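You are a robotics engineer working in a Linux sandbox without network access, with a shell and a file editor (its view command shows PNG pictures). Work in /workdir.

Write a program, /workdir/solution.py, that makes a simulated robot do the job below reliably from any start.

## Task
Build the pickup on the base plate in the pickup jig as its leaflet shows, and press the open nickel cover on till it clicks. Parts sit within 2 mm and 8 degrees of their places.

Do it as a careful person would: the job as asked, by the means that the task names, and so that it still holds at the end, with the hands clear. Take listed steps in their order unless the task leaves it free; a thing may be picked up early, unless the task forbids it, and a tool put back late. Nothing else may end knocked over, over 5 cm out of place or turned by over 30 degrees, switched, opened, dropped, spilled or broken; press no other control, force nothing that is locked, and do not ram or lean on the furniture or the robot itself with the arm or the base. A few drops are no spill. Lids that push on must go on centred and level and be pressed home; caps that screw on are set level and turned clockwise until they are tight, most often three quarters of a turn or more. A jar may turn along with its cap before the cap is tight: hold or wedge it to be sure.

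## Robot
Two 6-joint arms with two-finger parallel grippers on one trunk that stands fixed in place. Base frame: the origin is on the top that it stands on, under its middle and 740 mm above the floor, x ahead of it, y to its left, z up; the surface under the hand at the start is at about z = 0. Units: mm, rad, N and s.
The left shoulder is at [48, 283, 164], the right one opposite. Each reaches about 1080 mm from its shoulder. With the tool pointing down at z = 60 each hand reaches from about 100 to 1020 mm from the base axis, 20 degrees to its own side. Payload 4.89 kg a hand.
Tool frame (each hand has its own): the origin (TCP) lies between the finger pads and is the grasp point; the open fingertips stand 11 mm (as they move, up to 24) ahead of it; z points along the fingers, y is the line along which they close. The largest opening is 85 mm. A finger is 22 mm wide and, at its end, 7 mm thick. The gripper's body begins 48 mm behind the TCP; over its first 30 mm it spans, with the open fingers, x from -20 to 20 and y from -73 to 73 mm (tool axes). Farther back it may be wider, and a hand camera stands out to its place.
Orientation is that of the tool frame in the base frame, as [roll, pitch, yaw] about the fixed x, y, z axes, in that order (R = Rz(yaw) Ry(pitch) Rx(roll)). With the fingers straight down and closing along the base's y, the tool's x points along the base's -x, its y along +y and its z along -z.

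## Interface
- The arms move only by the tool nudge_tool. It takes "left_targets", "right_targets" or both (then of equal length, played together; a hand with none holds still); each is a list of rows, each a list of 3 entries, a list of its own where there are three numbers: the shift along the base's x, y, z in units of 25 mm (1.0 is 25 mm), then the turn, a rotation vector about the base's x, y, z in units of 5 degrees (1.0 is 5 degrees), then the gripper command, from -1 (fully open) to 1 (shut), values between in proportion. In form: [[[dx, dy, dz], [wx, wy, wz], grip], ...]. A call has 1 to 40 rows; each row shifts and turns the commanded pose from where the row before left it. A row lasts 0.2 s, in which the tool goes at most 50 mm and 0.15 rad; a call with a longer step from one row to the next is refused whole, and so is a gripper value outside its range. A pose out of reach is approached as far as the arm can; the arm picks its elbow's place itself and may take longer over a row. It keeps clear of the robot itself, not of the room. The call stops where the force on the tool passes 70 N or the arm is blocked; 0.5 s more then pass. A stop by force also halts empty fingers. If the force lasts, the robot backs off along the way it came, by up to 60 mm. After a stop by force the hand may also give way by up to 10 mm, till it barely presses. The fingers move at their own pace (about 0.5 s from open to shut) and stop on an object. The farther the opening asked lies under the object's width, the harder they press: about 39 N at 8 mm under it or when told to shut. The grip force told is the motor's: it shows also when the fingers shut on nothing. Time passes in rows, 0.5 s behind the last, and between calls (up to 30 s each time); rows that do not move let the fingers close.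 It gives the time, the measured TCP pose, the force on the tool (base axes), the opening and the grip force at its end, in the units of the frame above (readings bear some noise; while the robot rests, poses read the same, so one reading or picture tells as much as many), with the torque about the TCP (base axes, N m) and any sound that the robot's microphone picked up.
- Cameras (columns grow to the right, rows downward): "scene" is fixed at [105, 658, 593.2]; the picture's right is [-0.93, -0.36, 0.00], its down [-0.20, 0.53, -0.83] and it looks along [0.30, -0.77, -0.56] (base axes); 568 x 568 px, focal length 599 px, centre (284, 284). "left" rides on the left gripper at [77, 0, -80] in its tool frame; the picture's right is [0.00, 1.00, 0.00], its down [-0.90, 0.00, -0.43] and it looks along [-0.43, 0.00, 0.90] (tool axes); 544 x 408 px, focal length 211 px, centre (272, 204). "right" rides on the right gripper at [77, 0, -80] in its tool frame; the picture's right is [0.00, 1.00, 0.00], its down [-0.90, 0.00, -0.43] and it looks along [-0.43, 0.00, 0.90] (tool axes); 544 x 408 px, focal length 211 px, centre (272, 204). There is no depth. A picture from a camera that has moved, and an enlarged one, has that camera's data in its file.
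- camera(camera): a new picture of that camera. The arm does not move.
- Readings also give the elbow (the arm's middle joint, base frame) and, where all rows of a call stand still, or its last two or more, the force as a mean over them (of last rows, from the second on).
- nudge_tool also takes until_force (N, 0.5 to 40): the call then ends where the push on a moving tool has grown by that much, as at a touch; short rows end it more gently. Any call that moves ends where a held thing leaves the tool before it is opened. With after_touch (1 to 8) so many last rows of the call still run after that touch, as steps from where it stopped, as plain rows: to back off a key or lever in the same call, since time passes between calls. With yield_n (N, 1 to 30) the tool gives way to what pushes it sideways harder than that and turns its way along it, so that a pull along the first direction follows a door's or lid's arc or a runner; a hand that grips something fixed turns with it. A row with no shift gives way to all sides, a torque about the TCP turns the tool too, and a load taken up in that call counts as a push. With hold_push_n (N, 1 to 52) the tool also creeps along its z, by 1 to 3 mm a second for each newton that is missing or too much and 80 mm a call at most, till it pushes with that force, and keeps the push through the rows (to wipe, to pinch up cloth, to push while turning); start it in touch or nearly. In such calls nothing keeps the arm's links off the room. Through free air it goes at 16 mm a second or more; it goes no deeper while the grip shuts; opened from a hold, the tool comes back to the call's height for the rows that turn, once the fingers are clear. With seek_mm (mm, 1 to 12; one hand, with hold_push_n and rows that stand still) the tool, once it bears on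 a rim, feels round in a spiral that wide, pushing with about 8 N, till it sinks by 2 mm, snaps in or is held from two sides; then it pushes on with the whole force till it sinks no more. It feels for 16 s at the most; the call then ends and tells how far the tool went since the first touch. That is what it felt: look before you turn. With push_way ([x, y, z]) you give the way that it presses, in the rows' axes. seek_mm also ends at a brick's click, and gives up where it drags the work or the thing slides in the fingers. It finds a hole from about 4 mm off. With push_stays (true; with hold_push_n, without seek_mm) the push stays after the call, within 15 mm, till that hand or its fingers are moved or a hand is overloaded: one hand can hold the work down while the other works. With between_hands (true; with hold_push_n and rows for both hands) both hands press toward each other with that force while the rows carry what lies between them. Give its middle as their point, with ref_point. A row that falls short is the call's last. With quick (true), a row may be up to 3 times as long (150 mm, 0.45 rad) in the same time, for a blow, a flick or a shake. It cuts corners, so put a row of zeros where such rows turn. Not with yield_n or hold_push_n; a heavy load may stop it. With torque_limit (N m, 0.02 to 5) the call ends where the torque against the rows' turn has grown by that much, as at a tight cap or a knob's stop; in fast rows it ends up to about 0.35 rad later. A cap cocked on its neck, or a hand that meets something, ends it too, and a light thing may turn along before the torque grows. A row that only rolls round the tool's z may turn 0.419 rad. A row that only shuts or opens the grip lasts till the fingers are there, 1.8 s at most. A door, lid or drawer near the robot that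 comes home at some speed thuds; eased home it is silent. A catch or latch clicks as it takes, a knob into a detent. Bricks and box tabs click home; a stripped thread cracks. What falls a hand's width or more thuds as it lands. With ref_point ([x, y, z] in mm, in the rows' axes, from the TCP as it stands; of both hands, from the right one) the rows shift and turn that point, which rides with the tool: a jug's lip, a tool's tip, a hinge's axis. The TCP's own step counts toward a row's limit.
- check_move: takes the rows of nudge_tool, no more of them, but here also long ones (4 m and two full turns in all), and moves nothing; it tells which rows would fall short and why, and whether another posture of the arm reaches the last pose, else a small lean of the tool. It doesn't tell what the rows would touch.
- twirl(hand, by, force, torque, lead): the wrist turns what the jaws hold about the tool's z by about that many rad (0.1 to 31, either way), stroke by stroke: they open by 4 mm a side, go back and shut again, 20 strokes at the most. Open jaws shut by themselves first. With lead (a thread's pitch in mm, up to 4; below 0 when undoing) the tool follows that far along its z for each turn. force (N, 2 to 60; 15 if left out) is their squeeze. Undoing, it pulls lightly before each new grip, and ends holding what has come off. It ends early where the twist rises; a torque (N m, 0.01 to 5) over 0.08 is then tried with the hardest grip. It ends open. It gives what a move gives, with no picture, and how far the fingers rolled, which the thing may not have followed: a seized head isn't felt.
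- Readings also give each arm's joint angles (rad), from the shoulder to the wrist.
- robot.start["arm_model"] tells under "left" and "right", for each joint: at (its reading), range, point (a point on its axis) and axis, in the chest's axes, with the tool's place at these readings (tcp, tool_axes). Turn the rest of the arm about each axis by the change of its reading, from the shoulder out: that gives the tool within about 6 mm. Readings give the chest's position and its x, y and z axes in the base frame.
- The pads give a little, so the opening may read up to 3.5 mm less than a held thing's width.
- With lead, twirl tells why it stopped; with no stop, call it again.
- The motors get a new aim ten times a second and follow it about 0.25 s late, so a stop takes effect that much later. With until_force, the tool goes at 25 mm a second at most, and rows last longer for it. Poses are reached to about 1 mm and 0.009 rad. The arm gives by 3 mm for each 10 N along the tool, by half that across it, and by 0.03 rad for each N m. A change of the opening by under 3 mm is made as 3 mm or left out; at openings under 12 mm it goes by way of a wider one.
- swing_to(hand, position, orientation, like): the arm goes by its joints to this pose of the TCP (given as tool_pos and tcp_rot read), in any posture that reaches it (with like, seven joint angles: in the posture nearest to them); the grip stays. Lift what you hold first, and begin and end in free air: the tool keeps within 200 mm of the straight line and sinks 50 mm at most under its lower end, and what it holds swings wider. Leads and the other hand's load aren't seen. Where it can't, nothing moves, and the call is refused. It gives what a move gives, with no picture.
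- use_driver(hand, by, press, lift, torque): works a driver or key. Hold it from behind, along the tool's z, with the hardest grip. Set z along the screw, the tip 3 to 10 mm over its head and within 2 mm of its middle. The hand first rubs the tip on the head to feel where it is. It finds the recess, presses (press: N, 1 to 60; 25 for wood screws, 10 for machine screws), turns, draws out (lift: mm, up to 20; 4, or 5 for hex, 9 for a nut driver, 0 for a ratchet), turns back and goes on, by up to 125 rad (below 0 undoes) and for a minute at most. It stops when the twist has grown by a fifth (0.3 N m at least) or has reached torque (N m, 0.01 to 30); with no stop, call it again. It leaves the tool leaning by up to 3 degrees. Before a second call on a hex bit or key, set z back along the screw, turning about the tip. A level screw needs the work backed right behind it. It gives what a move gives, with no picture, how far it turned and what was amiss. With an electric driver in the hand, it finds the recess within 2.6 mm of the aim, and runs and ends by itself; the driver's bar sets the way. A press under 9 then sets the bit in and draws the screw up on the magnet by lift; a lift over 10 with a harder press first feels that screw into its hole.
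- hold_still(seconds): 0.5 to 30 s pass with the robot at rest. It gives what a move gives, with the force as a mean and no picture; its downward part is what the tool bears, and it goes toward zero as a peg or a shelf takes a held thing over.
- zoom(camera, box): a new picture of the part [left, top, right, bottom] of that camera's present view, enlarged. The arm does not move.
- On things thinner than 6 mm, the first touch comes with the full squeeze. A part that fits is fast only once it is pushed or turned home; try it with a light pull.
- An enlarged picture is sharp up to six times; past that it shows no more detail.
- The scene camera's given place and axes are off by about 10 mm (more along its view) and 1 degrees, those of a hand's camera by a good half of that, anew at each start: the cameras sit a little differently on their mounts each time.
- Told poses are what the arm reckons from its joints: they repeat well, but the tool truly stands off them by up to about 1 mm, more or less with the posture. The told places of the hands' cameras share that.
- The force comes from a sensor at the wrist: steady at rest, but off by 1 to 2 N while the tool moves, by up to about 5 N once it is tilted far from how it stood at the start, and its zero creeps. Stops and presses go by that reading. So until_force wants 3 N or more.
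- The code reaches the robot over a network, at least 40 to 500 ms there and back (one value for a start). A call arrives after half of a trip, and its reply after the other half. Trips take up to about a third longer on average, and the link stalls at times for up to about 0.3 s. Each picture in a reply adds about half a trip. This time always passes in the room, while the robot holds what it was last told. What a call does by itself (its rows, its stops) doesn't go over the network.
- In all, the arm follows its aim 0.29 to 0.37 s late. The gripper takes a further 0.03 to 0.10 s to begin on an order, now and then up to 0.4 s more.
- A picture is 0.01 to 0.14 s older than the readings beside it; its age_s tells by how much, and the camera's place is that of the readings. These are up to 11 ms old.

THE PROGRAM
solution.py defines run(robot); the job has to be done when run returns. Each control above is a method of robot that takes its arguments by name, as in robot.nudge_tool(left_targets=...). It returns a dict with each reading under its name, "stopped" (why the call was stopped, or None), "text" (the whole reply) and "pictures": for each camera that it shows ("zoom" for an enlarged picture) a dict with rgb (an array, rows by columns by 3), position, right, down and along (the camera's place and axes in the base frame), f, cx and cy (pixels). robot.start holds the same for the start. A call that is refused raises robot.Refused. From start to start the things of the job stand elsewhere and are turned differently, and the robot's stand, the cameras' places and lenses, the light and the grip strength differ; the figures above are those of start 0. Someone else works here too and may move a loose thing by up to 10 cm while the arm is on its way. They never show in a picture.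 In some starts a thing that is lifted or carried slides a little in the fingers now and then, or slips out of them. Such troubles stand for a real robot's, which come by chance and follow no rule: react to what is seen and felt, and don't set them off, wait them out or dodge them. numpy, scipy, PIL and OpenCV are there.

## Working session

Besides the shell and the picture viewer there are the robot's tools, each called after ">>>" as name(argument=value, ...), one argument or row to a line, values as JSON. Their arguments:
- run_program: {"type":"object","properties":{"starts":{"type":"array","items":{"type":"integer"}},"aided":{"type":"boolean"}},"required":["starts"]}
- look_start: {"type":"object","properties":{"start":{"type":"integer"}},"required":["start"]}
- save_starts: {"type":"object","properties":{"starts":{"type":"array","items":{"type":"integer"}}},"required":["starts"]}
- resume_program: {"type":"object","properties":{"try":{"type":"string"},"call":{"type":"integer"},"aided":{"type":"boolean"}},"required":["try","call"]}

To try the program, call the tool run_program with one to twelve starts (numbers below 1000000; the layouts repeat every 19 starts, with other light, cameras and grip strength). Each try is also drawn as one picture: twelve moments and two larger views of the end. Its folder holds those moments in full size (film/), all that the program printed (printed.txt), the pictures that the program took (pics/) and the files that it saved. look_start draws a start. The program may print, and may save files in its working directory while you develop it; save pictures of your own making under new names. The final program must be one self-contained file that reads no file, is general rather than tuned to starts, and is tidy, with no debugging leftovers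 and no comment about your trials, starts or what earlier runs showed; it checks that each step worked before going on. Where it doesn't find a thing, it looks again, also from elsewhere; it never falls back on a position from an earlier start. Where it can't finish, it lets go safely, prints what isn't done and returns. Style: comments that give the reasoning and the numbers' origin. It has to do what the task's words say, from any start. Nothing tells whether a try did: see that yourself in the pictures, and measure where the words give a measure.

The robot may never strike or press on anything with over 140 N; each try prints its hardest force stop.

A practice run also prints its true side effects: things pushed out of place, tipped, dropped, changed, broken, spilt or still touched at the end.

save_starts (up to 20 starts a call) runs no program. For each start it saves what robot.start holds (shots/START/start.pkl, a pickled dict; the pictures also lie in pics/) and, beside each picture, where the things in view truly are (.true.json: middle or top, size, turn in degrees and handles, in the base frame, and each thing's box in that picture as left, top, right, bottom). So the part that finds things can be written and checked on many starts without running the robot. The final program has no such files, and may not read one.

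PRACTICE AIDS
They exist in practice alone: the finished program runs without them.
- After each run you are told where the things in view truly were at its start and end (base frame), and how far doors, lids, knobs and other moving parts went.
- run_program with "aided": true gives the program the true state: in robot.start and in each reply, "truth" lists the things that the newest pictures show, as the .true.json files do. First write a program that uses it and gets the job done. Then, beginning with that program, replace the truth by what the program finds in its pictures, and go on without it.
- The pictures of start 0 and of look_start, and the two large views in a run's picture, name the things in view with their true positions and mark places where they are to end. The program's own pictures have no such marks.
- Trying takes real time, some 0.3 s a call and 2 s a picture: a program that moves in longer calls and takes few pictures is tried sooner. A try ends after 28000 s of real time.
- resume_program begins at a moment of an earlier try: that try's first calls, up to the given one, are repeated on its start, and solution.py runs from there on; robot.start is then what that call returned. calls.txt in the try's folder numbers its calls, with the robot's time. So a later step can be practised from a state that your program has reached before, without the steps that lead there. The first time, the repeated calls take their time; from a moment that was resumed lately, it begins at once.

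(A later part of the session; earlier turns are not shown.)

```bash
cd /workdir && sed -n 401,781p dev/job.py
```

```text
        raise Stuck("no %s was found" % kind)

    def misses(self, seen):
        """The yaws at which the hand has come for this thing and not seen it."""
        reach = SIZES[seen.kind].half_length + 5
        return [yaw for kind, pos, yaw in self.missed
                if kind == seen.kind and flat_distance(pos, seen.pose.pos) < reach]

    def measure(self, kind, part, half, least, view=None):
        """The part's pose from close by, at its known height; None unless it scores least within half mm of part."""
        small, round_ = "slug" in kind, kind in ("slug", "slug top")
        view = view or self.hand.look(part.pos, 45 if small else 105)
        turns = [part.axes] if round_ else turns_near(part.axes, 4, 1)
        found = match([view], kind, part.pos, half, turns, 0.15 if small else 0.3)[0]
        if found.score < least:
            return None
        return fit([view], kind, found, [1, 1, 0, 0, 0, 0 if round_ else 0.03], (4, 3, 2))

    def free_spots(self, length):
        """Spots and yaws on the bench, the roomiest first, with a free lane of that length beyond them."""
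        if not self.tiles:
            self.survey()
        centre = np.r_[self.plate.pos[:2], self.bench]
        busy = True
        for point, view in self.tiles:  # things have strong edges, the bench's grain has not
            grid, flat, shown = flatten(view, centre, (220, 320), 2.0)
            here = shown & (np.abs(grid - point)[..., :2] < [90, 140]).all(-1)
            busy = np.where(here, np.linalg.norm(directions(flat, 0.33), axis=2) > 0.5, busy)
        busy = ndimage.binary_opening(busy, np.ones((2, 2)))
        busy[[0, -1]] = busy[:, [0, -1]] = True
        room = 2.0 * ndimage.distance_transform_edt(~busy)
        spots = []
        for spot in grid[::5, ::5].reshape(-1, 3):
            if not 340 < flat_distance(spot, self.hand.base) < 780:  # well within reach, even for a leaning tool
                continue
            for swing in range(-60, 61, 15) if length else [0]:
                yaw = self.hand.heading(spot) + swing
                lane = spot + np.outer(np.linspace(0, length, 9), about_z(yaw)[:, 0])
                cells = np.clip(np.round((lane - grid[0, 0])[:, :2] / 2).astype(int), 0, np.array(room.shape) - 1)
                if lane[:, 0].max() < centre[0] + 120:  # short of the leaflet
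                    # 60 mm is room enough for the fingers round any part; beyond that, near and straight is better.
                    merit = min(room[tuple(cells.T)].min(), 60) - flat_distance(spot, centre) / 100 - abs(swing) / 30
                    spots.append((merit, spot, yaw))
        return [(spot, yaw) for _, spot, yaw in sorted(spots, key=lambda item: -item[0])]

    # Taking parts and setting them down

    def grips(self, seen, offset):
        """The grips within the arm's range, each with a cost: the plain one is cheapest, leaning ones reach further."""
        kind, part = seen.kind, seen.pose
        depth = 2 * top_over_frame(kind, part) + 0.5 if kind == "tumbled slug" else SIZES[kind].depth
        doubt = 0.0 if seen.flat else 2.0
        costs = {}
        for twist in range(-180, 180, 15 if kind == "slug" else 90):
            # In the pickup the fingers have room beside the magnet, but only at the ends of the other long parts.
            usual = seen.flat and (kind == "slug" or (twist % 180 == 90) == (kind in ("magnet", "tumbled slug")))
            grips = [Grip(kind, twist, 0, offset * usual, depth, doubt, usual)]
            grips += [Grip(kind, twist, pitch, 7 * np.sign(pitch), depth, doubt) for pitch in (-12, -24, -36, 12, 22)]
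            if twist % 180 == 0 and kind != "slug":  # with the pads' very edge, for a part that lies against a wall
                edge = 9.7 if kind == "tumbled slug" else 12.5
                grips += [Grip(kind, twist, 0, s * edge, depth, doubt, usual and s * offset > 0) for s in (-1, 1)]
            for grip in grips:
                pos, axes = grip.pose(part)
                wrist = flat_distance(pos - 240 * axes[:, 2], self.hand.base)
                if abs(wrap(yaw_of(axes) - self.hand.heading(pos))) < 155 and 255 < wrist < 930:
                    overhang = max(0, (pos + 100 * axes[:, 0] - self.plate.pos)[0] - 200)  # the camera at the leaflet
                    slant = abs(part.axes[2, 0 if twist % 180 else 1])  # one finger would meet the part too high
                    tried = sum(abs(wrap(yaw - yaw_of(axes))) < 40 for yaw in self.misses(seen))
                    costs[grip] = (0.4 * (not grip.usual) + abs(grip.pitch) / 150 + abs(grip.offset - offset) / 50
                                   + abs(yaw_of(axes)) / 3000 + overhang / 50 + 2 * slant + 0.3 * tried)
        return costs

    def take(self, seen, offset):
        """Takes the part with the cheapest grip, counting the edges that show where the fingers would go as a cost."""
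        part, costs = seen.pose, self.grips(seen, offset)
        _, flat, _ = flatten(seen.view, part.pos - UP * 0.3 * SIZES[seen.kind].height, 64, 0.8)
        clutter, blocked = np.linalg.norm(directions(flat, 0.3), axis=2), 0
        while costs and blocked < 12:
            grip = min(costs, key=lambda grip: costs[grip] + clutter[grip.footprint(part)].mean())
            del costs[grip]
            if self.can_reach(*grip.pose(part)):
                if self.grasp(grip, part):
                    return grip
                clutter[grip.footprint(part)] += 0.6
                blocked += 1
        raise Lost("the fingers found no room round the %s" % seen.kind)

    def grasp(self, grip, part):
        """Measures the part twice more on the way down, and lifts it. False where the fingers land on something."""
        hand, kind, depth, spot = self.hand, grip.kind, grip.depth, part.pos
        self.travel(*grip.pose(part))
        hand.open_to(grip.opening)
        part = self.measure(kind, part, STRAY, 0.6)
        if part:
            if self.lower(grip.pose(part)[0] + UP * (depth + 9)) > 2:
                return False
            part = self.measure(kind, part, 4.0, 0.5)
        if not part:
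            self.missed.append((kind, spot, yaw_of(hand.axes)))
            raise Lost("the %s is no longer there" % kind)
        pos, axes = grip.pose(part)
        hand.move(pos + UP * (depth + 6), axes)
        if self.lower(pos - UP * grip.doubt, step=1.2) > max(1.3, depth - 5) + 2 * grip.doubt:
            return False
        # The squeeze grows by about 4 N for each mm asked under the width. Coils and cover get all of it; bars and
        # slugs about 14 N, since a hard squeeze on their few mm of face would flick them away if they slid.
        hand.open_to(grip.width - (4.5 if depth < 6 else 10))
        if hand.squeeze < 5:  # the gripper may be up to 0.5 s late
            hand.play([])
        if hand.squeeze < 5 or abs(hand.width - grip.width) > 2.5:
            raise Lost("the fingers did not close on the %s" % kind)
        # The closing fingers have centred the part between them and turned it square to them.
        axes = hand.axes.T @ about_z(yaw_of(hand.axes) - grip.twist)
        self.held, hand.loaded = Pose((part.pos - hand.pos) @ hand.axes * [1, 0, 1], axes), True
        hand.move(hand.aim + UP * 8, step=3)
        return True

    def release(self, margin=8.0):
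        """Opens by no more than margin, so that the fingers keep clear of what stands beside them, and lifts."""
        hand = self.hand
        self.held, hand.loaded = None, False
        hand.open_to(hand.width + margin)
        hand.move(hand.aim + UP * 20, step=5)

    def set_down(self, spot, axes, margin=8.0):
        """Lowers the held part over the spot until it or the fingers touch, and lets go."""
        lowest = max(-(axes @ [edge, 0, fingertip(self.hand.width)])[2] for edge in (-11, 11))
        pos = spot + UP * lowest
        self.travel(pos, axes)
        if self.lower(pos + UP * 20) < 1.5:
            self.lower(pos - UP * 2, 3.0, 0.8)
        self.release(margin)

    def park(self, pitch):
        """Sets the held part down in the open, from where it can be taken afresh."""
        for spot, yaw in self.free_spots(0)[:20]:
            axes = tool_axes(yaw, pitch)
            if self.can_reach(spot + UP * 20, axes):
                return self.set_down(spot, axes)
        raise Stuck("there is no free spot on the bench")

    def turn_over(self, seen):
        """One move toward setting a fallen part upright: into the yard, or, if it lies there, over by a quarter turn.

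        For that it is taken at a pitch of -65 and put at +21. Any steeper, the gripper's body would meet the bench;
        the 4 degrees that are missing the part settles by itself. The leaning hand needs a free lane of 170 mm.
        """
        kind, part = seen.kind, seen.pose
        across = 90 * (kind == "tumbled slug")  # a slug is stood on its end, other parts are rolled about their length
        if self.yard:
            spot, yaw = self.yard
            twist = yaw - yaw_of(part.axes)
            if seen.flat and flat_distance(part.pos, spot) < 30 and abs(wrap(twist - across, 180)) < 20:
                # The part is to stick out beyond the pads, so that it is what lands on the bench.
                offset, depth = (-9.3, 5.4) if across else (-14.0, SIZES[kind].height + 0.5)
                if self.grasp(Grip(kind, 90 * round(twist / 90), -65, offset, depth), part):
                    return self.set_down(spot, tool_axes(yaw, 21))
        self.survey()
        self.yard = next(((spot, yaw) for spot, yaw in self.free_spots(170)[:40]
                          if self.can_reach(spot + UP * 18, tool_axes(yaw, -65))), None)
        if not self.yard:
            raise Stuck("there is no room on the bench to set the %s upright" % kind)
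        spot, yaw = self.yard
        grip = self.take(seen, 0.0)
        self.set_down(spot, tool_axes(yaw + wrap(across + grip.twist, 180), grip.pitch), 4.0 if across else 8.0)

    # Building

    def seat(self, step):
        base = self.coil if step in SLUGS else self.plate
        return Pose(base.at(*step.place), base.axes)

    def sight(self):
        """A picture of the pickup, in which what takes the next part is measured anew.

        The plate has about 1 mm of play in the jig and the coils 0.4 mm on their pins, so each part can shift them.
        """
        view = self.hand.look(self.plate.at(0, 0, 8), 105)
        to_come = self.to_do[0 if self.held else 1:]  # with empty fingers the step in work may be on already
        if CREAM_COIL in to_come:
            shape = "plate" if BLACK_COIL in to_come else "plate's free half"
            self.plate = self.measure(shape, self.plate, STRAY, 0.5, view) or self.plate
        elif self.coil and to_come:
            self.coil = self.measure("cream coil", self.coil, 2.5, 0.5, view) or self.coil
            black = to_come == [COVER] and self.measure("black coil", self.seat(BLACK_COIL), 2.5, 0.5, view)
            if black:  # the cover has to pass over both coils
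                halfway = turn(turn_vector(black.axes @ self.coil.axes.T) / 2)
                self.plate = Pose((black.pos + self.coil.pos) / 2 - UP * BLACK_COIL.place[2], halfway @ self.coil.axes)
        return view

    def inspect(self):
        """Looks at the pickup with the fingers 30 mm beyond it, so that they do not hide it from the camera."""
        axes = tool_axes(wrap(yaw_of(self.plate.axes), 180))
        self.travel(self.plate.pos - 30 * axes[:, 0], axes)
        return self.sight()

    def seated(self, step, view, slack=0.0):
        """Whether the part shows in its place, well within the task's 2 mm and 8 degrees.

        The camera looks on at a slant, so a part that stands too high shows shifted as well.
        """
        target = self.seat(step)
        if step in SLUGS:  # an empty hole has much the same outline, but the colour of the bobbin
            part = self.measure("slug top", target, 2.5, 0.5, view)
            if not part or flat_distance(part.pos, target.pos) > 1.4 + slack:
                return False
            top = colour(view, arc(part.pos, 0.8, 8)[:, :3])
            bobbin = colour(view, [target.at(u, v, -3) for u in (-5.5, 5.5) for v in (-2, 0, 2)])
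            return blueness(top) > 1.13 * blueness(bobbin)
        if step in LOOSE:  # they can still shift once they are hidden, so three tries are spent on half the tolerance
            limit = 1.0 if self.insertions[step] < 3 else 1.4
        else:  # coils and cover cannot be off by much, but may have shifted the plate with them
            limit = 3.0 if step == COVER else 2.0
        least = 0.75 if step == COVER else 0.6  # the plate and the coils alone bear out half of the cover's edges
        part = self.measure(step.kind, target, max(2.5, limit + 0.5), least, view)
        return bool(part and flat_distance(part.pos, target.pos) < limit + slack
                    and abs(wrap(yaw_of(part.axes) - yaw_of(target.axes))) < 3)

    def check_hold(self, kind):
        """Measures the part in the fingers. False where it has slid or turned too far to be built in from this grip."""
        hand, small = self.hand, kind == "slug"
        part = Pose(hand.pos + hand.axes @ self.held.pos, hand.axes @ self.held.axes)
        view = hand.look(part.at(0, 0, -5 * small), 40 if small else 105)
        shape = "held slug" if small else kind
        # The search is wide, lest a part that has slid by a rim's width be matched by the wrong edge.
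        found = match([view], shape, part.pos, 8, [part.axes], 0.15 if small else 0.3)[0]
        seen = fit([view], shape, found, [1, 1, 0.1, 0, 0, 0] if small else [1, 1, 0.2, 0.01, 0.01, 0.02], (4, 3, 2))
        # A spacer's ends are hidden by the pads, which centre it anyway. They also hide much of a slug.
        inner = Pose((seen.pos - hand.pos) @ hand.axes * [1, kind != "spacer", 1], hand.axes.T @ seen.axes)
        if found.score < (0.35 if small else 0.5) or abs(inner.pos[0] - self.held.pos[0]) > 1.5:
            return False
        self.held = inner
        return True

    def tool_for(self, step):
        """The tool's pose with the held part in its seat, and the camera on the robot's side where it can be."""
        target = self.seat(step)
        twist = 0 if step in SLUGS else yaw_of(DOWN @ self.held.axes)
        ahead = self.hand.heading(target.pos) if step == MAGNET else 0
        axes = tool_axes(ahead + wrap(yaw_of(target.axes) - twist - ahead, 180))
        return target.pos - axes @ self.held.pos, axes

    def line_up(self, step):
        """Brings the part's lower end over its seat.

        Shifts come in steps of about 1 mm; the rest is made up by tilting, whose steps move that end by 0.3 mm.
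        """
        hand, height = self.hand, SIZES[step.kind].height
        tip = self.held.at(0, 0, -height)
        aim = self.seat(step).at(0, 0, -height) + AIMS[0 if step in LOOSE else self.insertions[step] % len(AIMS)]
        self.insertions[step] += 1
        for _ in range(3):
            miss = (aim - hand.pos - hand.axes @ tip) * [1, 1, 0]
            if np.linalg.norm(miss) < 0.25:
                break
            if np.linalg.norm(miss) > 0.7:
                hand.move(hand.aim + 0.7 * miss)
            else:
                hand.move(hand.aim, turn(np.cross(miss, UP) / max(tip[2], 30)) @ hand.aim_axes)

    def insert(self, kind, z):
        """Lowers the part with a light push, and tells whether it went in rather than landing on a pin or a rim."""
        xy = self.hand.aim[:2]
        if kind == "slug":  # 3.6 mm into its hole the fingertips are about to meet the coil; it slides home from there
            return self.lower([*xy, z + 7.4], 5, 0.6) < 1.4
        # Aiming 2.5 mm too low makes up for the arm's give. A part that missed is left at least 7 mm high.
        left = self.lower([*xy, z - 2.5], 8 if "coil" in kind else 6, 0.7) - 2.5
        return left < (5.0 if kind == "cover" else 2.8)

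    def put(self, step):
        """Builds the held part in and lets go. False, still holding it, where that cannot be done from this grip."""
        hand = self.hand
        pos, axes = self.tool_for(step)
        beyond = 60 if step == MAGNET else 30  # that far past its seat, the held part does not hide it
        self.travel(pos - beyond * axes[:, 0], axes)
        if not self.check_hold(step.kind):
            return False
        if step.hides:
            view = self.sight()
            disturbed = [other for other in step.hides if not self.seated(other, view, 0.5)]
            if disturbed:
                self.to_do[:0] = disturbed
                return False
        for _ in range(4):
            # Part and seat are measured from one pose close to the last, so that the errors of both cancel.
            pos, axes = self.tool_for(step)
            hand.move(pos - beyond * axes[:, 0] + UP * (step.entry + 16), axes, step=15)
            if not self.check_hold(step.kind):
                return False
            self.sight()
            pos, axes = self.tool_for(step)
            hand.move(pos + UP * (step.entry + 8), axes, step=15)
            hand.move(pos + UP * (step.entry + 2), step=3)
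            self.line_up(step)
            if self.insert(step.kind, pos[2]):
                self.release(5.5 if step.kind == "spacer" else 8.0)  # the jig's walls stand close to a spacer's ends
                return True
            hand.move([*hand.aim[:2], pos[2] + step.entry + 16], step=5)
        return False

    def attempt(self, step):
        """Finds the step's part and brings it one move further: upright, into the open, or into its seat."""
        seen = self.find(step.kind)
        # Near the pads' edge a slug shows to the camera, and the fingers that hold a spacer stay clear of the pins.
        offset = {"slug": 6.0, "spacer": np.copysign(10.0, (self.plate.axes @ step.place)[0])}.get(step.kind, 0.0)
        try:
            if seen.kind != step.kind:
                self.turn_over(seen)
            else:
                grip = self.take(seen, offset)
                if not (grip.usual and self.put(step)):
                    self.park(grip.pitch)
        except Lost:
            self.release()
        self.last_seen = self.hand.pos

    def assemble(self):
        """Works through the steps in the leaflet's order. One is done only when a picture shows its part in place."""
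        attempts = Counter()
        while self.to_do:
            step = self.to_do[0]
            attempts[step] += 1
            if attempts[step] > 16:  # setting an overturned part upright and building it in takes four
                raise Stuck("the %s could not be put in its place" % step.kind)
            self.attempt(step)
            view = self.inspect()
            while self.to_do and attempts[self.to_do[0]] and self.seated(self.to_do[0], view):
                self.last_seen = None
                if self.to_do.pop(0) == CREAM_COIL:
                    # With the large parts gone from the bench, a new survey shows the slugs that they hid.
                    self.coil, self.tiles = self.seat(CREAM_COIL), []

    def press(self, cover, force):
        """Presses the cover down with a fingertip on either side of its rim, and tells whether the latch was heard.

        A push fit takes up to 24 N, more than the friction of the pads passes on, so it is not pressed in the grip.
        Under that load the fingers give sideways by some mm. So they stand at 30 degrees across the 5 mm wide rim,
        which lets them neither slip off nor drop into the opening.
        """
        hand = self.hand
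        hand.open_to(42)  # 3 mm clear of the slugs, which stand as high as the rim
        touch, ahead = cover.pos + UP * fingertip(hand.width), hand.heading(cover.pos)
        hand.move(touch + UP * 8, tool_axes(ahead + wrap(yaw_of(cover.axes) + 60 - ahead, 180)), step=8)
        self.lower(touch - UP * 19, force, 0.7)  # the arm gives by 3 mm for each 10 N, so the aim lies well under it
        clicked = "snap" in hand.heard or "click" in hand.heard
        for _ in range(2):  # the robot may end the first move as the load leaves the fingers
            hand.move([*hand.aim[:2], touch[2] + 15], step=4)
        return clicked

    def build(self):
        self.set_up()
        for force in (32, 40, 40, 40):
            self.assemble()
            cover = self.measure("cover", self.seat(COVER), 3.5, 0.75, self.inspect())
            if not cover:
                self.to_do = [COVER]
            elif self.press(cover, force):
                return
        raise Stuck("the cover did not click")

    def stand_clear(self):
        """Sets down whatever is still held, and lifts the hand off the work."""
        if self.held:
            try:
                self.park(0)
            except (Lost, Stuck):
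                self.hand.loaded = False
                self.lower([*self.hand.aim[:2], self.bench + 25], 3.0)
                self.release()
        if self.hand:
            self.hand.move([*self.hand.aim[:2], max(self.hand.aim[2], 220)], step=15)


def run(robot):
    job = Job(robot)
    try:
        job.build()
    except (Stuck, robot.Refused) as reason:
        undone = [step.kind for step in job.to_do] + ["the cover's click"]
        print("Stopped: %s. Not done: %s." % (reason, ", ".join(undone)))
    job.stand_clear()
```

```bash
cd /workdir && cat dev/core.py dev/vis.py dev/job.py > solution.py && cp solution.py dev/final_candidate_2.py && python -c "import solution; print('ok')" && md5sum solution.py && awk 'length>120' solution.py | wc -l && (python -m pyflakes solution.py 2>/dev/null || true) && grep -n "open(\|imwrite\|print(" solution.py
```

```text
ok
2252641aeeea405e744b6c6f10e47b1f  solution.py
0
598:    def footprint(self, part):
966:            grip = min(costs, key=lambda grip: costs[grip] + clutter[grip.footprint(part)].mean())
971:                clutter[grip.footprint(part)] += 0.6
1267:        print("Stopped: %s. Not done: %s." % (reason, ", ".join(undone)))
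```

>>> run_program(
  starts=[182,183,184,185,186,187,188,189,190,191,192,193],
)

```text
start 182: the program ran to its end; ended at 755 s after 532 calls; force stops 0; side effects: none; picture: runs/061_start182/film.png
truly, at the start (base frame, mm): bar magnet middle [313.0, 156.0, 16.0], turned -87.0 degrees; maple spacer middle [278.0, 150.0, 16.0], turned -90.0 degrees; maple spacer middle [362.0, 150.0, 16.0], turned -90.0 degrees; cream slug coil middle [503.0, 2.0, 6.0], turned 92.0 degrees; black screw coil middle [214.0, -184.0, 6.0], turned -157.0 degrees; pole slug middle [454.0, -200.0, 7.0], turned 57.0 degrees; pole slug middle [397.0, -135.0, 7.0], turned 82.0 degrees; pole slug middle [445.0, -75.0, 7.0], turned -87.0 degrees; pole slug middle [405.0, -69.0, 7.0], turned -49.0 degrees; open nickel cover middle [234.0, 20.0, 9.0], turned 80.0 degrees; pickup leaflet middle [629.0, 0.0, 133.0], turned -90.0 degrees; cracked bridge middle [355.0, -350.0, 8.0], turned -90.0 degrees; brass thumb screw middle [320.0, -447.0, 62.0], turned -90.0 degrees; brass tuner washer middle [400.0, 340.0, 15.0], turned -90.0 degrees; resonator leaflet middle [629.0, -600.0, 133.0], turned -90.0 degrees; brass tuner washer middle [400.0, 380.0, 15.0], turned -90.0 degrees
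truly, at the end (base frame, mm): bar magnet middle [336.0, -1.0, 28.0], turned -90.0 degrees; maple spacer middle [348.0, -1.0, 28.0], turned -90.0 degrees; maple spacer middle [322.0, -1.0, 28.0], turned -89.0 degrees; cream slug coil middle [326.0, -1.0, 35.0], turned 90.0 degrees; black screw coil middle [344.0, -1.0, 35.0], turned -90.0 degrees; pole slug middle [327.0, -16.0, 38.0], turned 55.0 degrees; pole slug middle [327.0, -26.0, 38.0], turned 79.0 degrees; pole slug middle [326.0, -6.0, 38.0], turned -79.0 degrees; pole slug middle [326.0, 14.0, 38.0], turned -18.0 degrees; pole slug middle [327.0, 24.0, 38.0], turned 128.0 degrees; pole slug middle [326.0, 4.0, 38.0], turned -36.0 degrees; open nickel cover middle [335.0, -1.0, 35.0], turned 90.0 degrees; pickup base plate middle [341.0, -14.0, 24.0], turned -90.0 degrees; pickup leaflet middle [629.0, 0.0, 133.0], turned -90.0 degrees; ukulele tuner middle [319.0, 318.0, 21.0], turned -90.0 degrees; tuner nut middle [250.0, 318.0, 3.0], turned -90.0 degrees

start 183: the program ran to its end; ended at 987 s after 527 calls; force stops 0; side effects: none; picture: runs/061_start183/film.png
truly, at the start (base frame, mm): bar magnet middle [312.0, 141.0, 16.0], turned -90.0 degrees; maple spacer middle [278.0, 150.0, 16.0], turned -90.0 degrees; maple spacer middle [341.0, 150.0, 16.0], turned -88.0 degrees; cream slug coil middle [230.0, 173.0, 6.0], turned 78.0 degrees; black screw coil middle [184.0, 65.0, 6.0], turned 148.0 degrees; pole slug middle [414.0, 32.0, 7.0], turned 62.0 degrees; pole slug middle [505.0, -160.0, 7.0], turned -142.0 degrees; open nickel cover middle [447.0, 182.0, 9.0], turned 115.0 degrees; pickup leaflet middle [629.0, 0.0, 133.0], turned -90.0 degrees; brass tuner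 washer middle [400.0, 340.0, 15.0], turned -90.0 degrees; brass tuner washer middle [400.0, 380.0, 15.0], turned -90.0 degrees; brass tuner washer middle [400.0, 420.0, 15.0], turned -90.0 degrees; cracked bridge middle [355.0, -350.0, 8.0], turned -90.0 degrees; brass thumb screw middle [320.0, -447.0, 62.0], turned -90.0 degrees; ukulele tuner middle [319.0, 318.0, 21.0], turned -90.0 degrees; white bone nut middle [465.0, 475.0, 5.0], turned -90.0 degrees
truly, at the end (base frame, mm): bar magnet middle [336.0, -1.0, 28.0], turned -90.0 degrees; maple spacer middle [323.0, -1.0, 28.0], turned 90.0 degrees; maple spacer middle [349.0, -1.0, 28.0], turned -88.0 degrees; cream slug coil middle [327.0, -1.0, 35.0], turned 90.0 degrees; black screw coil middle [345.0, -1.0, 35.0], turned 90.0 degrees; pole slug middle [326.0, 4.0, 38.0], turned -27.0 degrees; pole slug middle [327.0, 14.0, 38.0], turned -14.0 degrees; pole slug middle [327.0, -16.0, 38.0], turned 64.0 degrees; pole slug middle [327.0, -26.0, 38.0], turned -12.0 degrees; pole slug middle [326.0, 24.0, 38.0], turned 98.0 degrees; pole slug middle [327.0, -6.0, 38.0], turned -140.0 degrees; open nickel cover middle [335.0, -1.0, 35.0], turned 90.0 degrees; pickup base plate middle [341.0, -14.0, 24.0], turned -90.0 degrees; pickup leaflet middle [629.0, 0.0, 133.0], turned -90.0 degrees; ukulele tuner middle [319.0, 318.0, 21.0], turned -90.0 degrees; tuner nut middle [250.0, 318.0, 3.0], turned -90.0 degrees

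start 184: the program ran to its end; ended at 867 s after 578 calls; force stops 0; side effects: none; picture: runs/061_start184/film.png
truly, at the start (base frame, mm): bar magnet middle [310.0, 42.0, 16.0], turned -94.0 degrees; maple spacer middle [278.0, 50.0, 16.0], turned -90.0 degrees; maple spacer middle [362.0, 50.0, 16.0], turned -90.0 degrees; cream slug coil middle [440.0, -26.0, 6.0], turned -123.0 degrees; black screw coil middle [199.0, -197.0, 6.0], turned 85.0 degrees; pole slug middle [429.0, 97.0, 7.0], turned -114.0 degrees; pole slug middle [493.0, 53.0, 7.0], turned -53.0 degrees; open nickel cover middle [436.0, -266.0, 9.0], turned 98.0 degrees; pickup leaflet middle [629.0, -100.0, 133.0], turned -90.0 degrees; tuner leaflet middle [629.0, 510.0, 133.0], turned -90.0 degrees; pickup base plate middle [341.0, -113.0, 24.0], turned -90.0 degrees; white bone nut middle [465.0, 375.0, 5.0], turned -90.0 degrees; cracked bridge middle [355.0, -450.0, 8.0], turned -90.0 degrees
truly, at the end (base frame, mm): bar magnet middle [336.0, -100.0, 28.0], turned 89.0 degrees; maple spacer middle [323.0, -99.0, 28.0], turned 91.0 degrees; maple spacer middle [348.0, -100.0, 28.0], turned 90.0 degrees; cream slug coil middle [327.0, -99.0, 35.0], turned -90.0 degrees; black screw coil middle [345.0, -99.0, 35.0], turned 90.0 degrees; pole slug middle [327.0, -104.0, 38.0], turned 180.0 degrees; pole slug middle [326.0, -84.0, 38.0], turned -114.0 degrees; pole slug middle [326.0, -124.0, 38.0], turned 99.0 degrees; pole slug middle [326.0, -74.0, 38.0], turned 41.0 degrees; pole slug middle [326.0, -114.0, 38.0], turned -50.0 degrees; pole slug middle [326.0, -94.0, 38.0], turned 11.0 degrees; open nickel cover middle [335.0, -99.0, 35.0], turned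 90.0 degrees; pickup base plate middle [341.0, -112.0, 24.0], turned -90.0 degrees; pickup leaflet middle [629.0, -100.0, 133.0], turned -90.0 degrees; ukulele tuner middle [319.0, 218.0, 21.0], turned -90.0 degrees; cracked bridge middle [355.0, -450.0, 8.0], turned -90.0 degrees

start 185: the program ran to its end; ended at 985 s after 598 calls; force stops 0; side effects: none; picture: runs/061_start185/film.png
truly, at the start (base frame, mm): bar magnet middle [313.0, 152.0, 16.0], turned -79.0 degrees; maple spacer middle [278.0, 150.0, 16.0], turned -90.0 degrees; maple spacer middle [362.0, 150.0, 16.0], turned -90.0 degrees; cream slug coil middle [251.0, -110.0, 6.0], turned 62.0 degrees; black screw coil middle [185.0, 97.0, 6.0], turned -173.0 degrees; pole slug middle [403.0, -213.0, 7.0], turned -161.0 degrees; open nickel cover middle [473.0, -242.0, 9.0], turned -76.0 degrees; pickup leaflet middle [613.0, 88.0, 133.0], turned -85.0 degrees; resonator leaflet middle [629.0, -600.0, 133.0], turned -90.0 degrees; pickup base plate middle [341.0, -13.0, 24.0], turned -90.0 degrees; brass thumb screw middle [320.0, -447.0, 62.0], turned -90.0 degrees; cover plate middle [320.0, -520.0, 66.0], turned -90.0 degrees; brass thumb screw middle [320.0, -593.0, 62.0], turned -90.0 degrees; resonator ukulele middle [320.0, -677.0, 39.0], turned -90.0 degrees; cracked bridge middle [355.0, -350.0, 8.0], turned -90.0 degrees; brass tuner washer middle [400.0, 340.0, 15.0], turned -90.0 degrees
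truly, at the end (base frame, mm): bar magnet middle [335.0, -1.0, 28.0], turned -90.0 degrees; maple spacer middle [325.0, -2.0, 28.0], turned 91.0 degrees; maple spacer middle [348.0, -1.0, 28.0], turned -90.0 degrees; cream slug coil middle [327.0, -1.0, 35.0], turned 90.0 degrees; black screw coil middle [345.0, -1.0, 35.0], turned -90.0 degrees; pole slug middle [327.0, -26.0, 38.0], turned 138.0 degrees; pole slug middle [326.0, 14.0, 38.0], turned -100.0 degrees; pole slug middle [327.0, -6.0, 38.0], turned 78.0 degrees; pole slug middle [327.0, 4.0, 38.0], turned 110.0 degrees; pole slug middle [327.0, -16.0, 38.0], turned -145.0 degrees; pole slug middle [327.0, 24.0, 38.0], turned 19.0 degrees; open nickel cover middle [336.0, -1.0, 35.0], turned -90.0 degrees; pickup base plate middle [341.0, -14.0, 24.0], turned -90.0 degrees; pickup leaflet middle [613.0, 88.0, 133.0], turned -85.0 degrees; ukulele tuner middle [319.0, 318.0, 21.0], turned -90.0 degrees; tuner nut middle [250.0, 318.0, 3.0], turned -90.0 degrees

start 186: the program ran to its end; ended at 845 s after 593 calls; force stops 0; side effects: none; picture: runs/061_start186/film.png
truly, at the start (base frame, mm): bar magnet middle [322.0, 155.0, 16.0], turned -90.0 degrees; maple spacer middle [278.0, 150.0, 16.0], turned -90.0 degrees; maple spacer middle [362.0, 150.0, 16.0], turned -90.0 degrees; cream slug coil middle [405.0, 27.0, 6.0], turned -83.0 degrees; black screw coil middle [328.0, -263.0, 6.0], turned 146.0 degrees; pole slug middle [390.0, -80.0, 7.0], turned 90.0 degrees; pole slug middle [259.0, -114.0, 7.0], turned -82.0 degrees; pole slug middle [269.0, -76.0, 7.0], turned -82.0 degrees; pole slug middle [391.0, -154.0, 7.0], turned 27.0 degrees; pole slug middle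 [275.0, 34.0, 7.0], turned 26.0 degrees; pole slug middle [233.0, 62.0, 7.0], turned 19.0 degrees; open nickel cover middle [449.0, -63.0, 9.0], turned 41.0 degrees; pickup leaflet middle [624.0, -86.0, 133.0], turned -91.0 degrees; pickup base plate middle [341.0, -13.0, 24.0], turned -90.0 degrees; brass tuner washer middle [400.0, 340.0, 15.0], turned -90.0 degrees; cracked bridge middle [355.0, -350.0, 8.0], turned -90.0 degrees
truly, at the end (base frame, mm): bar magnet middle [335.0, -1.0, 28.0], turned 90.0 degrees; maple spacer middle [322.0, -1.0, 28.0], turned 92.0 degrees; maple spacer middle [348.0, -1.0, 28.0], turned -90.0 degrees; cream slug coil middle [326.0, 0.0, 35.0], turned -90.0 degrees; black screw coil middle [345.0, -1.0, 35.0], turned 90.0 degrees; pole slug middle [326.0, 5.0, 38.0], turned 89.0 degrees; pole slug middle [326.0, -25.0, 38.0], turned -82.0 degrees; pole slug middle [326.0, 15.0, 38.0], turned -100.0 degrees; pole slug middle [327.0, -16.0, 38.0], turned 24.0 degrees; pole slug middle [326.0, -5.0, 38.0], turned -158.0 degrees; pole slug middle [326.0, 25.0, 38.0], turned 5.0 degrees; open nickel cover middle [335.0, -1.0, 35.0], turned 90.0 degrees; pickup base plate middle [341.0, -14.0, 24.0], turned -90.0 degrees; pickup leaflet middle [624.0, -86.0, 133.0], turned -91.0 degrees; ukulele tuner middle [319.0, 318.0, 21.0], turned -90.0 degrees; tuner nut middle [250.0, 318.0, 3.0], turned -90.0 degrees

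start 187: the program ran to its end; ended at 1895 s after 1154 calls; force stops 0; side effects: hb base was pushed out of place; picture: runs/061_start187/film.png
truly, at the start (base frame, mm): bar magnet middle [322.0, 155.0, 16.0], turned -86.0 degrees; maple spacer middle [278.0, 150.0, 16.0], turned -90.0 degrees; maple spacer middle [362.0, 150.0, 16.0], turned -90.0 degrees; cream slug coil middle [233.0, 83.0, 6.0], turned 91.0 degrees; black screw coil middle [216.0, -101.0, 6.0], turned 44.0 degrees; pole slug middle [439.0, 172.0, 7.0], turned 179.0 degrees; open nickel cover middle [438.0, 58.0, 9.0], turned 171.0 degrees; pickup leaflet middle [629.0, 0.0, 133.0], turned -90.0 degrees; brass tuner washer middle [400.0, 380.0, 15.0], turned -90.0 degrees; brass tuner washer middle [400.0, 340.0, 15.0], turned -90.0 degrees; brass tuner washer middle [400.0, 420.0, 15.0], turned -90.0 degrees; brass tuner washer middle [400.0, 460.0, 15.0], turned -90.0 degrees; white bone nut middle [465.0, 475.0, 5.0], turned -90.0 degrees; ukulele tuner middle [319.0, 368.0, 21.0], turned -90.0 degrees; ukulele tuner middle [319.0, 318.0, 21.0], turned -90.0 degrees; ukulele tuner middle [319.0, 418.0, 21.0], turned -90.0 degrees
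truly, at the end (base frame, mm): bar magnet middle [333.0, 12.0, 28.0], turned 178.0 degrees; maple spacer middle [323.0, -3.0, 31.0], turned 89.0 degrees; maple spacer middle [347.0, 0.0, 31.0], turned 92.0 degrees; cream slug coil middle [233.0, 83.0, 6.0], turned 91.0 degrees; black screw coil middle [446.0, -29.0, 6.0], turned 54.0 degrees; open nickel cover middle [438.0, 58.0, 9.0], turned 171.0 degrees; pickup leaflet middle [629.0, 0.0, 133.0], turned -90.0 degrees; pickup base plate middle [319.0, 5.0, 24.0], turned 178.0 degrees; brass tuner washer middle [400.0, 340.0, 15.0], turned -90.0 degrees; ukulele tuner middle [319.0, 318.0, 21.0], turned -90.0 degrees; cracked bridge middle [355.0, -350.0, 8.0], turned -90.0 degrees; brass tuner washer middle [400.0, 380.0, 15.0], turned -90.0 degrees; tuner nut middle [250.0, 318.0, 3.0], turned -90.0 degrees; ukulele tuner middle [319.0, 368.0, 21.0], turned -90.0 degrees
Stopped: no magnet was found. Not done: magnet, black coil, cream coil, slug, slug, slug, slug, slug, slug, cover, the cover's click.

start 188: the program ran to its end; ended at 819 s after 538 calls; force stops 0; side effects: none; picture: runs/061_start188/film.png
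truly, at the start (base frame, mm): bar magnet middle [260.0, 104.0, 16.0], turned -90.0 degrees; maple spacer middle [229.0, 100.0, 16.0], turned -89.0 degrees; maple spacer middle [312.0, 100.0, 16.0], turned -90.0 degrees; cream slug coil middle [382.0, 25.0, 6.0], turned 91.0 degrees; black screw coil middle [397.0, -122.0, 6.0], turned -66.0 degrees; pole slug middle [149.0, -190.0, 7.0], turned -168.0 degrees; pole slug middle [264.0, 46.0, 7.0], turned -127.0 degrees; pole slug middle [221.0, -14.0, 7.0], turned -160.0 degrees; pole slug middle [410.0, -57.0, 7.0], turned -130.0 degrees; pole slug middle [419.0, -35.0, 7.0], turned 166.0 degrees; pole slug middle [327.0, -141.0, 7.0], turned -28.0 degrees; open nickel cover middle [144.0, 23.0, 9.0], turned 62.0 degrees; pickup leaflet middle [568.0, -47.0, 133.0], turned -88.0 degrees; brass tuner washer middle [350.0, 290.0, 15.0], turned -90.0 degrees; brass tuner washer middle [350.0, 330.0, 15.0], turned -90.0 degrees; pickup base plate middle [291.0, -63.0, 24.0], turned -90.0 degrees
truly, at the end (base frame, mm): bar magnet middle [286.0, -52.0, 28.0], turned -90.0 degrees; maple spacer middle [274.0, -53.0, 28.0], turned 90.0 degrees; maple spacer middle [299.0, -51.0, 28.0], turned 90.0 degrees; cream slug coil middle [277.0, -51.0, 35.0], turned 90.0 degrees; black screw coil middle [295.0, -52.0, 35.0], turned -90.0 degrees; pole slug middle [277.0, -77.0, 38.0], turned -135.0 degrees; pole slug middle [277.0, -27.0, 38.0], turned -136.0 degrees; pole slug middle [277.0, -66.0, 38.0], turned -173.0 degrees; pole slug middle [277.0, -57.0, 38.0], turned -114.0 degrees; pole slug middle [277.0, -47.0, 38.0], turned 166.0 degrees; pole slug middle [276.0, -36.0, 38.0], turned -21.0 degrees; open nickel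 cover middle [285.0, -51.0, 35.0], turned 90.0 degrees; pickup base plate middle [291.0, -64.0, 24.0], turned -90.0 degrees; pickup leaflet middle [568.0, -47.0, 133.0], turned -88.0 degrees; ukulele tuner middle [269.0, 268.0, 21.0], turned -90.0 degrees; tuner nut middle [200.0, 268.0, 3.0], turned -90.0 degrees

start 189: the program ran to its end; ended at 701 s after 508 calls; force stops 0; side effects: none; picture: runs/061_start189/film.png
truly, at the start (base frame, mm): bar magnet middle [327.0, 47.0, 16.0], turned -79.0 degrees; maple spacer middle [279.0, 52.0, 16.0], turned -89.0 degrees; maple spacer middle [362.0, 50.0, 16.0], turned -90.0 degrees; cream slug coil middle [478.0, -16.0, 6.0], turned -151.0 degrees; black screw coil middle [241.0, -98.0, 6.0], turned 21.0 degrees; pole slug middle [419.0, -103.0, 7.0], turned 160.0 degrees; open nickel cover middle [488.0, -145.0, 9.0], turned -78.0 degrees; tuner leaflet middle [629.0, 510.0, 133.0], turned -90.0 degrees; resonator leaflet middle [629.0, -700.0, 133.0], turned -90.0 degrees; white bone nut middle [465.0, 375.0, 5.0], turned -90.0 degrees; brass tuner washer middle [400.0, 240.0, 15.0], turned -90.0 degrees; pickup leaflet middle [629.0, -100.0, 133.0], turned -90.0 degrees; brass tuner washer middle [400.0, 280.0, 15.0], turned -90.0 degrees; brass tuner washer middle [400.0, 320.0, 15.0], turned -90.0 degrees; brass tuner washer middle [400.0, 360.0, 15.0], turned -90.0 degrees; ukulele tuner middle [319.0, 218.0, 21.0], turned -90.0 degrees
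truly, at the end (base frame, mm): bar magnet middle [336.0, -101.0, 28.0], turned -90.0 degrees; maple spacer middle [323.0, -102.0, 28.0], turned 92.0 degrees; maple spacer middle [348.0, -101.0, 28.0], turned 90.0 degrees; cream slug coil middle [326.0, -101.0, 35.0], turned -90.0 degrees; black screw coil middle [345.0, -101.0, 35.0], turned 90.0 degrees; pole slug middle [326.0, -126.0, 38.0], turned 116.0 degrees; pole slug middle [326.0, -106.0, 38.0], turned 160.0 degrees; pole slug middle [326.0, -86.0, 38.0], turned -57.0 degrees; pole slug middle [326.0, -116.0, 38.0], turned 11.0 degrees; pole slug middle [326.0, -76.0, 38.0], turned 105.0 degrees; pole slug middle [326.0, -96.0, 38.0], turned -148.0 degrees; open nickel cover middle [336.0, -101.0, 35.0], turned -90.0 degrees; pickup base plate middle [341.0, -114.0, 24.0], turned -90.0 degrees; pickup leaflet middle [629.0, -100.0, 133.0], turned -90.0 degrees; ukulele tuner middle [319.0, 218.0, 21.0], turned -90.0 degrees; tuner nut middle [250.0, 218.0, 3.0], turned -90.0 degrees

start 190: the program ran to its end; ended at 911 s after 564 calls; force stops 0; side effects: none; picture: runs/061_start190/film.png
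truly, at the start (base frame, mm): bar magnet middle [306.0, 158.0, 16.0], turned -92.0 degrees; maple spacer middle [278.0, 150.0, 16.0], turned -90.0 degrees; maple spacer middle [362.0, 150.0, 16.0], turned -90.0 degrees; cream slug coil middle [454.0, -200.0, 6.0], turned -1.0 degrees; black screw coil middle [205.0, -15.0, 6.0], turned -102.0 degrees; open nickel cover middle [457.0, -32.0, 9.0], turned 16.0 degrees; cracked bridge middle [355.0, -350.0, 8.0], turned -90.0 degrees; pickup leaflet middle [629.0, 0.0, 133.0], turned -90.0 degrees; brass tuner washer middle [400.0, 340.0, 15.0], turned -90.0 degrees; brass tuner washer middle [400.0, 380.0, 15.0], turned -90.0 degrees; resonator leaflet middle [629.0, -600.0, 133.0], turned -90.0 degrees; brass tuner washer middle [400.0, 420.0, 15.0], turned -90.0 degrees; cover plate middle [320.0, -520.0, 66.0], turned -90.0 degrees; ukulele tuner middle [319.0, 318.0, 21.0], turned -90.0 degrees; brass tuner washer middle [400.0, 460.0, 15.0], turned -90.0 degrees; ukulele tuner middle [319.0, 368.0, 21.0], turned -90.0 degrees
truly, at the end (base frame, mm): bar magnet middle [336.0, 0.0, 28.0], turned 90.0 degrees; maple spacer middle [323.0, -1.0, 28.0], turned 90.0 degrees; maple spacer middle [348.0, -1.0, 28.0], turned -90.0 degrees; cream slug coil middle [327.0, -1.0, 35.0], turned -90.0 degrees; black screw coil middle [345.0, -1.0, 35.0], turned -90.0 degrees; pole slug middle [327.0, -6.0, 38.0], turned -126.0 degrees; pole slug middle [327.0, 24.0, 38.0], turned 97.0 degrees; pole slug middle [327.0, -26.0, 38.0], turned 141.0 degrees; pole slug middle [326.0, 14.0, 38.0], turned 46.0 degrees; pole slug middle [327.0, 4.0, 38.0], turned -157.0 degrees; pole slug middle [327.0, -16.0, 38.0], turned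 94.0 degrees; open nickel cover middle [335.0, 0.0, 35.0], turned 90.0 degrees; pickup base plate middle [341.0, -13.0, 24.0], turned -90.0 degrees; pickup leaflet middle [629.0, 0.0, 133.0], turned -90.0 degrees; ukulele tuner middle [319.0, 318.0, 21.0], turned -90.0 degrees; tuner nut middle [250.0, 318.0, 3.0], turned -90.0 degrees

start 191: the program ran to its end; ended at 1090 s after 634 calls; force stops 0; side effects: none; picture: runs/061_start191/film.png
truly, at the start (base frame, mm): bar magnet middle [329.0, 648.0, 16.0], turned -97.0 degrees; maple spacer middle [278.0, 650.0, 16.0], turned -90.0 degrees; maple spacer middle [362.0, 650.0, 16.0], turned -90.0 degrees; cream slug coil middle [296.0, 742.0, 6.0], turned -109.0 degrees; black screw coil middle [236.0, 492.0, 6.0], turned 24.0 degrees; pole slug middle [248.0, 565.0, 7.0], turned 6.0 degrees; open nickel cover middle [401.0, 746.0, 9.0], turned -169.0 degrees; tuner nut middle [250.0, 918.0, 3.0], turned -90.0 degrees; tuner nut middle [250.0, 868.0, 3.0], turned -90.0 degrees; tuner nut middle [250.0, 968.0, 3.0], turned -90.0 degrees; ukulele tuner middle [319.0, 918.0, 21.0], turned -90.0 degrees; ukulele tuner middle [319.0, 868.0, 21.0], turned -90.0 degrees; ukulele tuner middle [319.0, 968.0, 21.0], turned -90.0 degrees; tuner nut middle [250.0, 818.0, 3.0], turned -90.0 degrees; ukulele tuner middle [319.0, 818.0, 21.0], turned -90.0 degrees; brass thumb screw middle [320.0, 53.0, 62.0], turned -90.0 degrees
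truly, at the end (base frame, mm): bar magnet middle [336.0, 500.0, 28.0], turned -90.0 degrees; maple spacer middle [323.0, 500.0, 28.0], turned 90.0 degrees; maple spacer middle [348.0, 500.0, 28.0], turned 92.0 degrees; cream slug coil middle [326.0, 499.0, 35.0], turned -91.0 degrees; black screw coil middle [345.0, 499.0, 35.0], turned -90.0 degrees; pole slug middle [326.0, 504.0, 38.0], turned -164.0 degrees; pole slug middle [326.0, 524.0, 38.0], turned 110.0 degrees; pole slug middle [326.0, 484.0, 38.0], turned 149.0 degrees; pole slug middle [326.0, 494.0, 38.0], turned 176.0 degrees; pole slug middle [326.0, 514.0, 38.0], turned -42.0 degrees; pole slug middle [326.0, 474.0, 38.0], turned 168.0 degrees; open nickel cover middle [336.0, 499.0, 35.0], turned -90.0 degrees; pickup base plate middle [341.0, 487.0, 24.0], turned -90.0 degrees; pickup leaflet middle [621.0, 516.0, 133.0], turned -89.0 degrees; ukulele tuner middle [319.0, 818.0, 21.0], turned -90.0 degrees; tuner nut middle [250.0, 818.0, 3.0], turned -90.0 degrees

start 192: the program ran to its end; ended at 669 s after 482 calls; force stops 0; side effects: none; picture: runs/061_start192/film.png
truly, at the start (base frame, mm): bar magnet middle [327.0, 156.0, 16.0], turned -91.0 degrees; maple spacer middle [282.0, 151.0, 16.0], turned -91.0 degrees; maple spacer middle [362.0, 150.0, 16.0], turned -90.0 degrees; cream slug coil middle [200.0, -128.0, 6.0], turned 24.0 degrees; black screw coil middle [178.0, -225.0, 6.0], turned -91.0 degrees; open nickel cover middle [460.0, -135.0, 9.0], turned 89.0 degrees; pickup leaflet middle [614.0, 61.0, 133.0], turned -86.0 degrees; brass tuner washer middle [400.0, 340.0, 15.0], turned -90.0 degrees; brass tuner washer middle [400.0, 380.0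, 15.0], turned -90.0 degrees; brass tuner washer middle [400.0, 420.0, 15.0], turned -90.0 degrees; ukulele tuner middle [319.0, 318.0, 21.0], turned -90.0 degrees; ukulele tuner middle [319.0, 368.0, 21.0], turned -90.0 degrees; brass tuner washer middle [400.0, 460.0, 15.0], turned -90.0 degrees; white bone nut middle [465.0, 475.0, 5.0], turned -90.0 degrees; cracked bridge middle [355.0, -350.0, 8.0], turned -90.0 degrees; ukulele tuner middle [319.0, 418.0, 21.0], turned -90.0 degrees
truly, at the end (base frame, mm): bar magnet middle [335.0, 0.0, 28.0], turned 90.0 degrees; maple spacer middle [348.0, 0.0, 28.0], turned -90.0 degrees; maple spacer middle [322.0, 0.0, 28.0], turned -89.0 degrees; cream slug coil middle [326.0, 1.0, 35.0], turned 90.0 degrees; black screw coil middle [344.0, 0.0, 35.0], turned -90.0 degrees; pole slug middle [326.0, 6.0, 38.0], turned 24.0 degrees; pole slug middle [326.0, -24.0, 38.0], turned 26.0 degrees; pole slug middle [325.0, 26.0, 38.0], turned -49.0 degrees; pole slug middle [326.0, -15.0, 38.0], turned 156.0 degrees; pole slug middle [326.0, -5.0, 38.0], turned 113.0 degrees; pole slug middle [325.0, 16.0, 38.0], turned 46.0 degrees; open nickel cover middle [335.0, 0.0, 35.0], turned 90.0 degrees; pickup base plate middle [341.0, -13.0, 24.0], turned -90.0 degrees; pickup leaflet middle [614.0, 61.0, 133.0], turned -86.0 degrees; ukulele tuner middle [319.0, 318.0, 21.0], turned -90.0 degrees; tuner nut middle [250.0, 318.0, 3.0], turned -90.0 degrees

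start 193: the program ran to its end; ended at 717 s after 533 calls; force stops 0; side effects: none; picture: runs/061_start193/film.png
truly, at the start (base frame, mm): bar magnet middle [279.0, 205.0, 16.0], turned -90.0 degrees; maple spacer middle [228.0, 200.0, 16.0], turned -90.0 degrees; maple spacer middle [312.0, 200.0, 16.0], turned -90.0 degrees; cream slug coil middle [426.0, 158.0, 6.0], turned 102.0 degrees; black screw coil middle [146.0, 123.0, 6.0], turned -80.0 degrees; pole slug middle [371.0, 150.0, 7.0], turned -53.0 degrees; pole slug middle [371.0, -91.0, 7.0], turned -105.0 degrees; pole slug middle [408.0, 103.0, 7.0], turned 62.0 degrees; open nickel cover middle [152.0, -81.0, 9.0], turned 63.0 degrees; pickup leaflet middle [578.0, 84.0, 133.0], turned -91.0 degrees; brass tuner washer middle [350.0, 390.0, 15.0], turned -90.0 degrees; pickup base plate middle [291.0, 37.0, 24.0], turned -90.0 degrees; brass tuner washer middle [350.0, 430.0, 15.0], turned -90.0 degrees; ukulele tuner middle [269.0, 368.0, 21.0], turned -90.0 degrees; brass tuner washer middle [350.0, 470.0, 15.0], turned -90.0 degrees; white bone nut middle [415.0, 525.0, 5.0], turned -90.0 degrees
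truly, at the end (base frame, mm): bar magnet middle [286.0, 51.0, 28.0], turned -90.0 degrees; maple spacer middle [298.0, 51.0, 28.0], turned -90.0 degrees; maple spacer middle [274.0, 50.0, 28.0], turned -90.0 degrees; cream slug coil middle [277.0, 51.0, 35.0], turned 90.0 degrees; black screw coil middle [295.0, 51.0, 35.0], turned -90.0 degrees; pole slug middle [277.0, 26.0, 38.0], turned -45.0 degrees; pole slug middle [277.0, 36.0, 38.0], turned -105.0 degrees; pole slug middle [277.0, 66.0, 38.0], turned 147.0 degrees; pole slug middle [277.0, 56.0, 38.0], turned 62.0 degrees; pole slug middle [277.0, 46.0, 38.0], turned -131.0 degrees; pole slug middle [277.0, 76.0, 38.0], turned -152.0 degrees; open nickel cover middle [285.0, 51.0, 35.0], turned 90.0 degrees; pickup base plate middle [291.0, 38.0, 24.0], turned -90.0 degrees; pickup leaflet middle [578.0, 84.0, 133.0], turned -91.0 degrees; ukulele tuner middle [269.0, 368.0, 21.0], turned -90.0 degrees; tuner nut middle [200.0, 368.0, 3.0], turned -90.0 degrees
```

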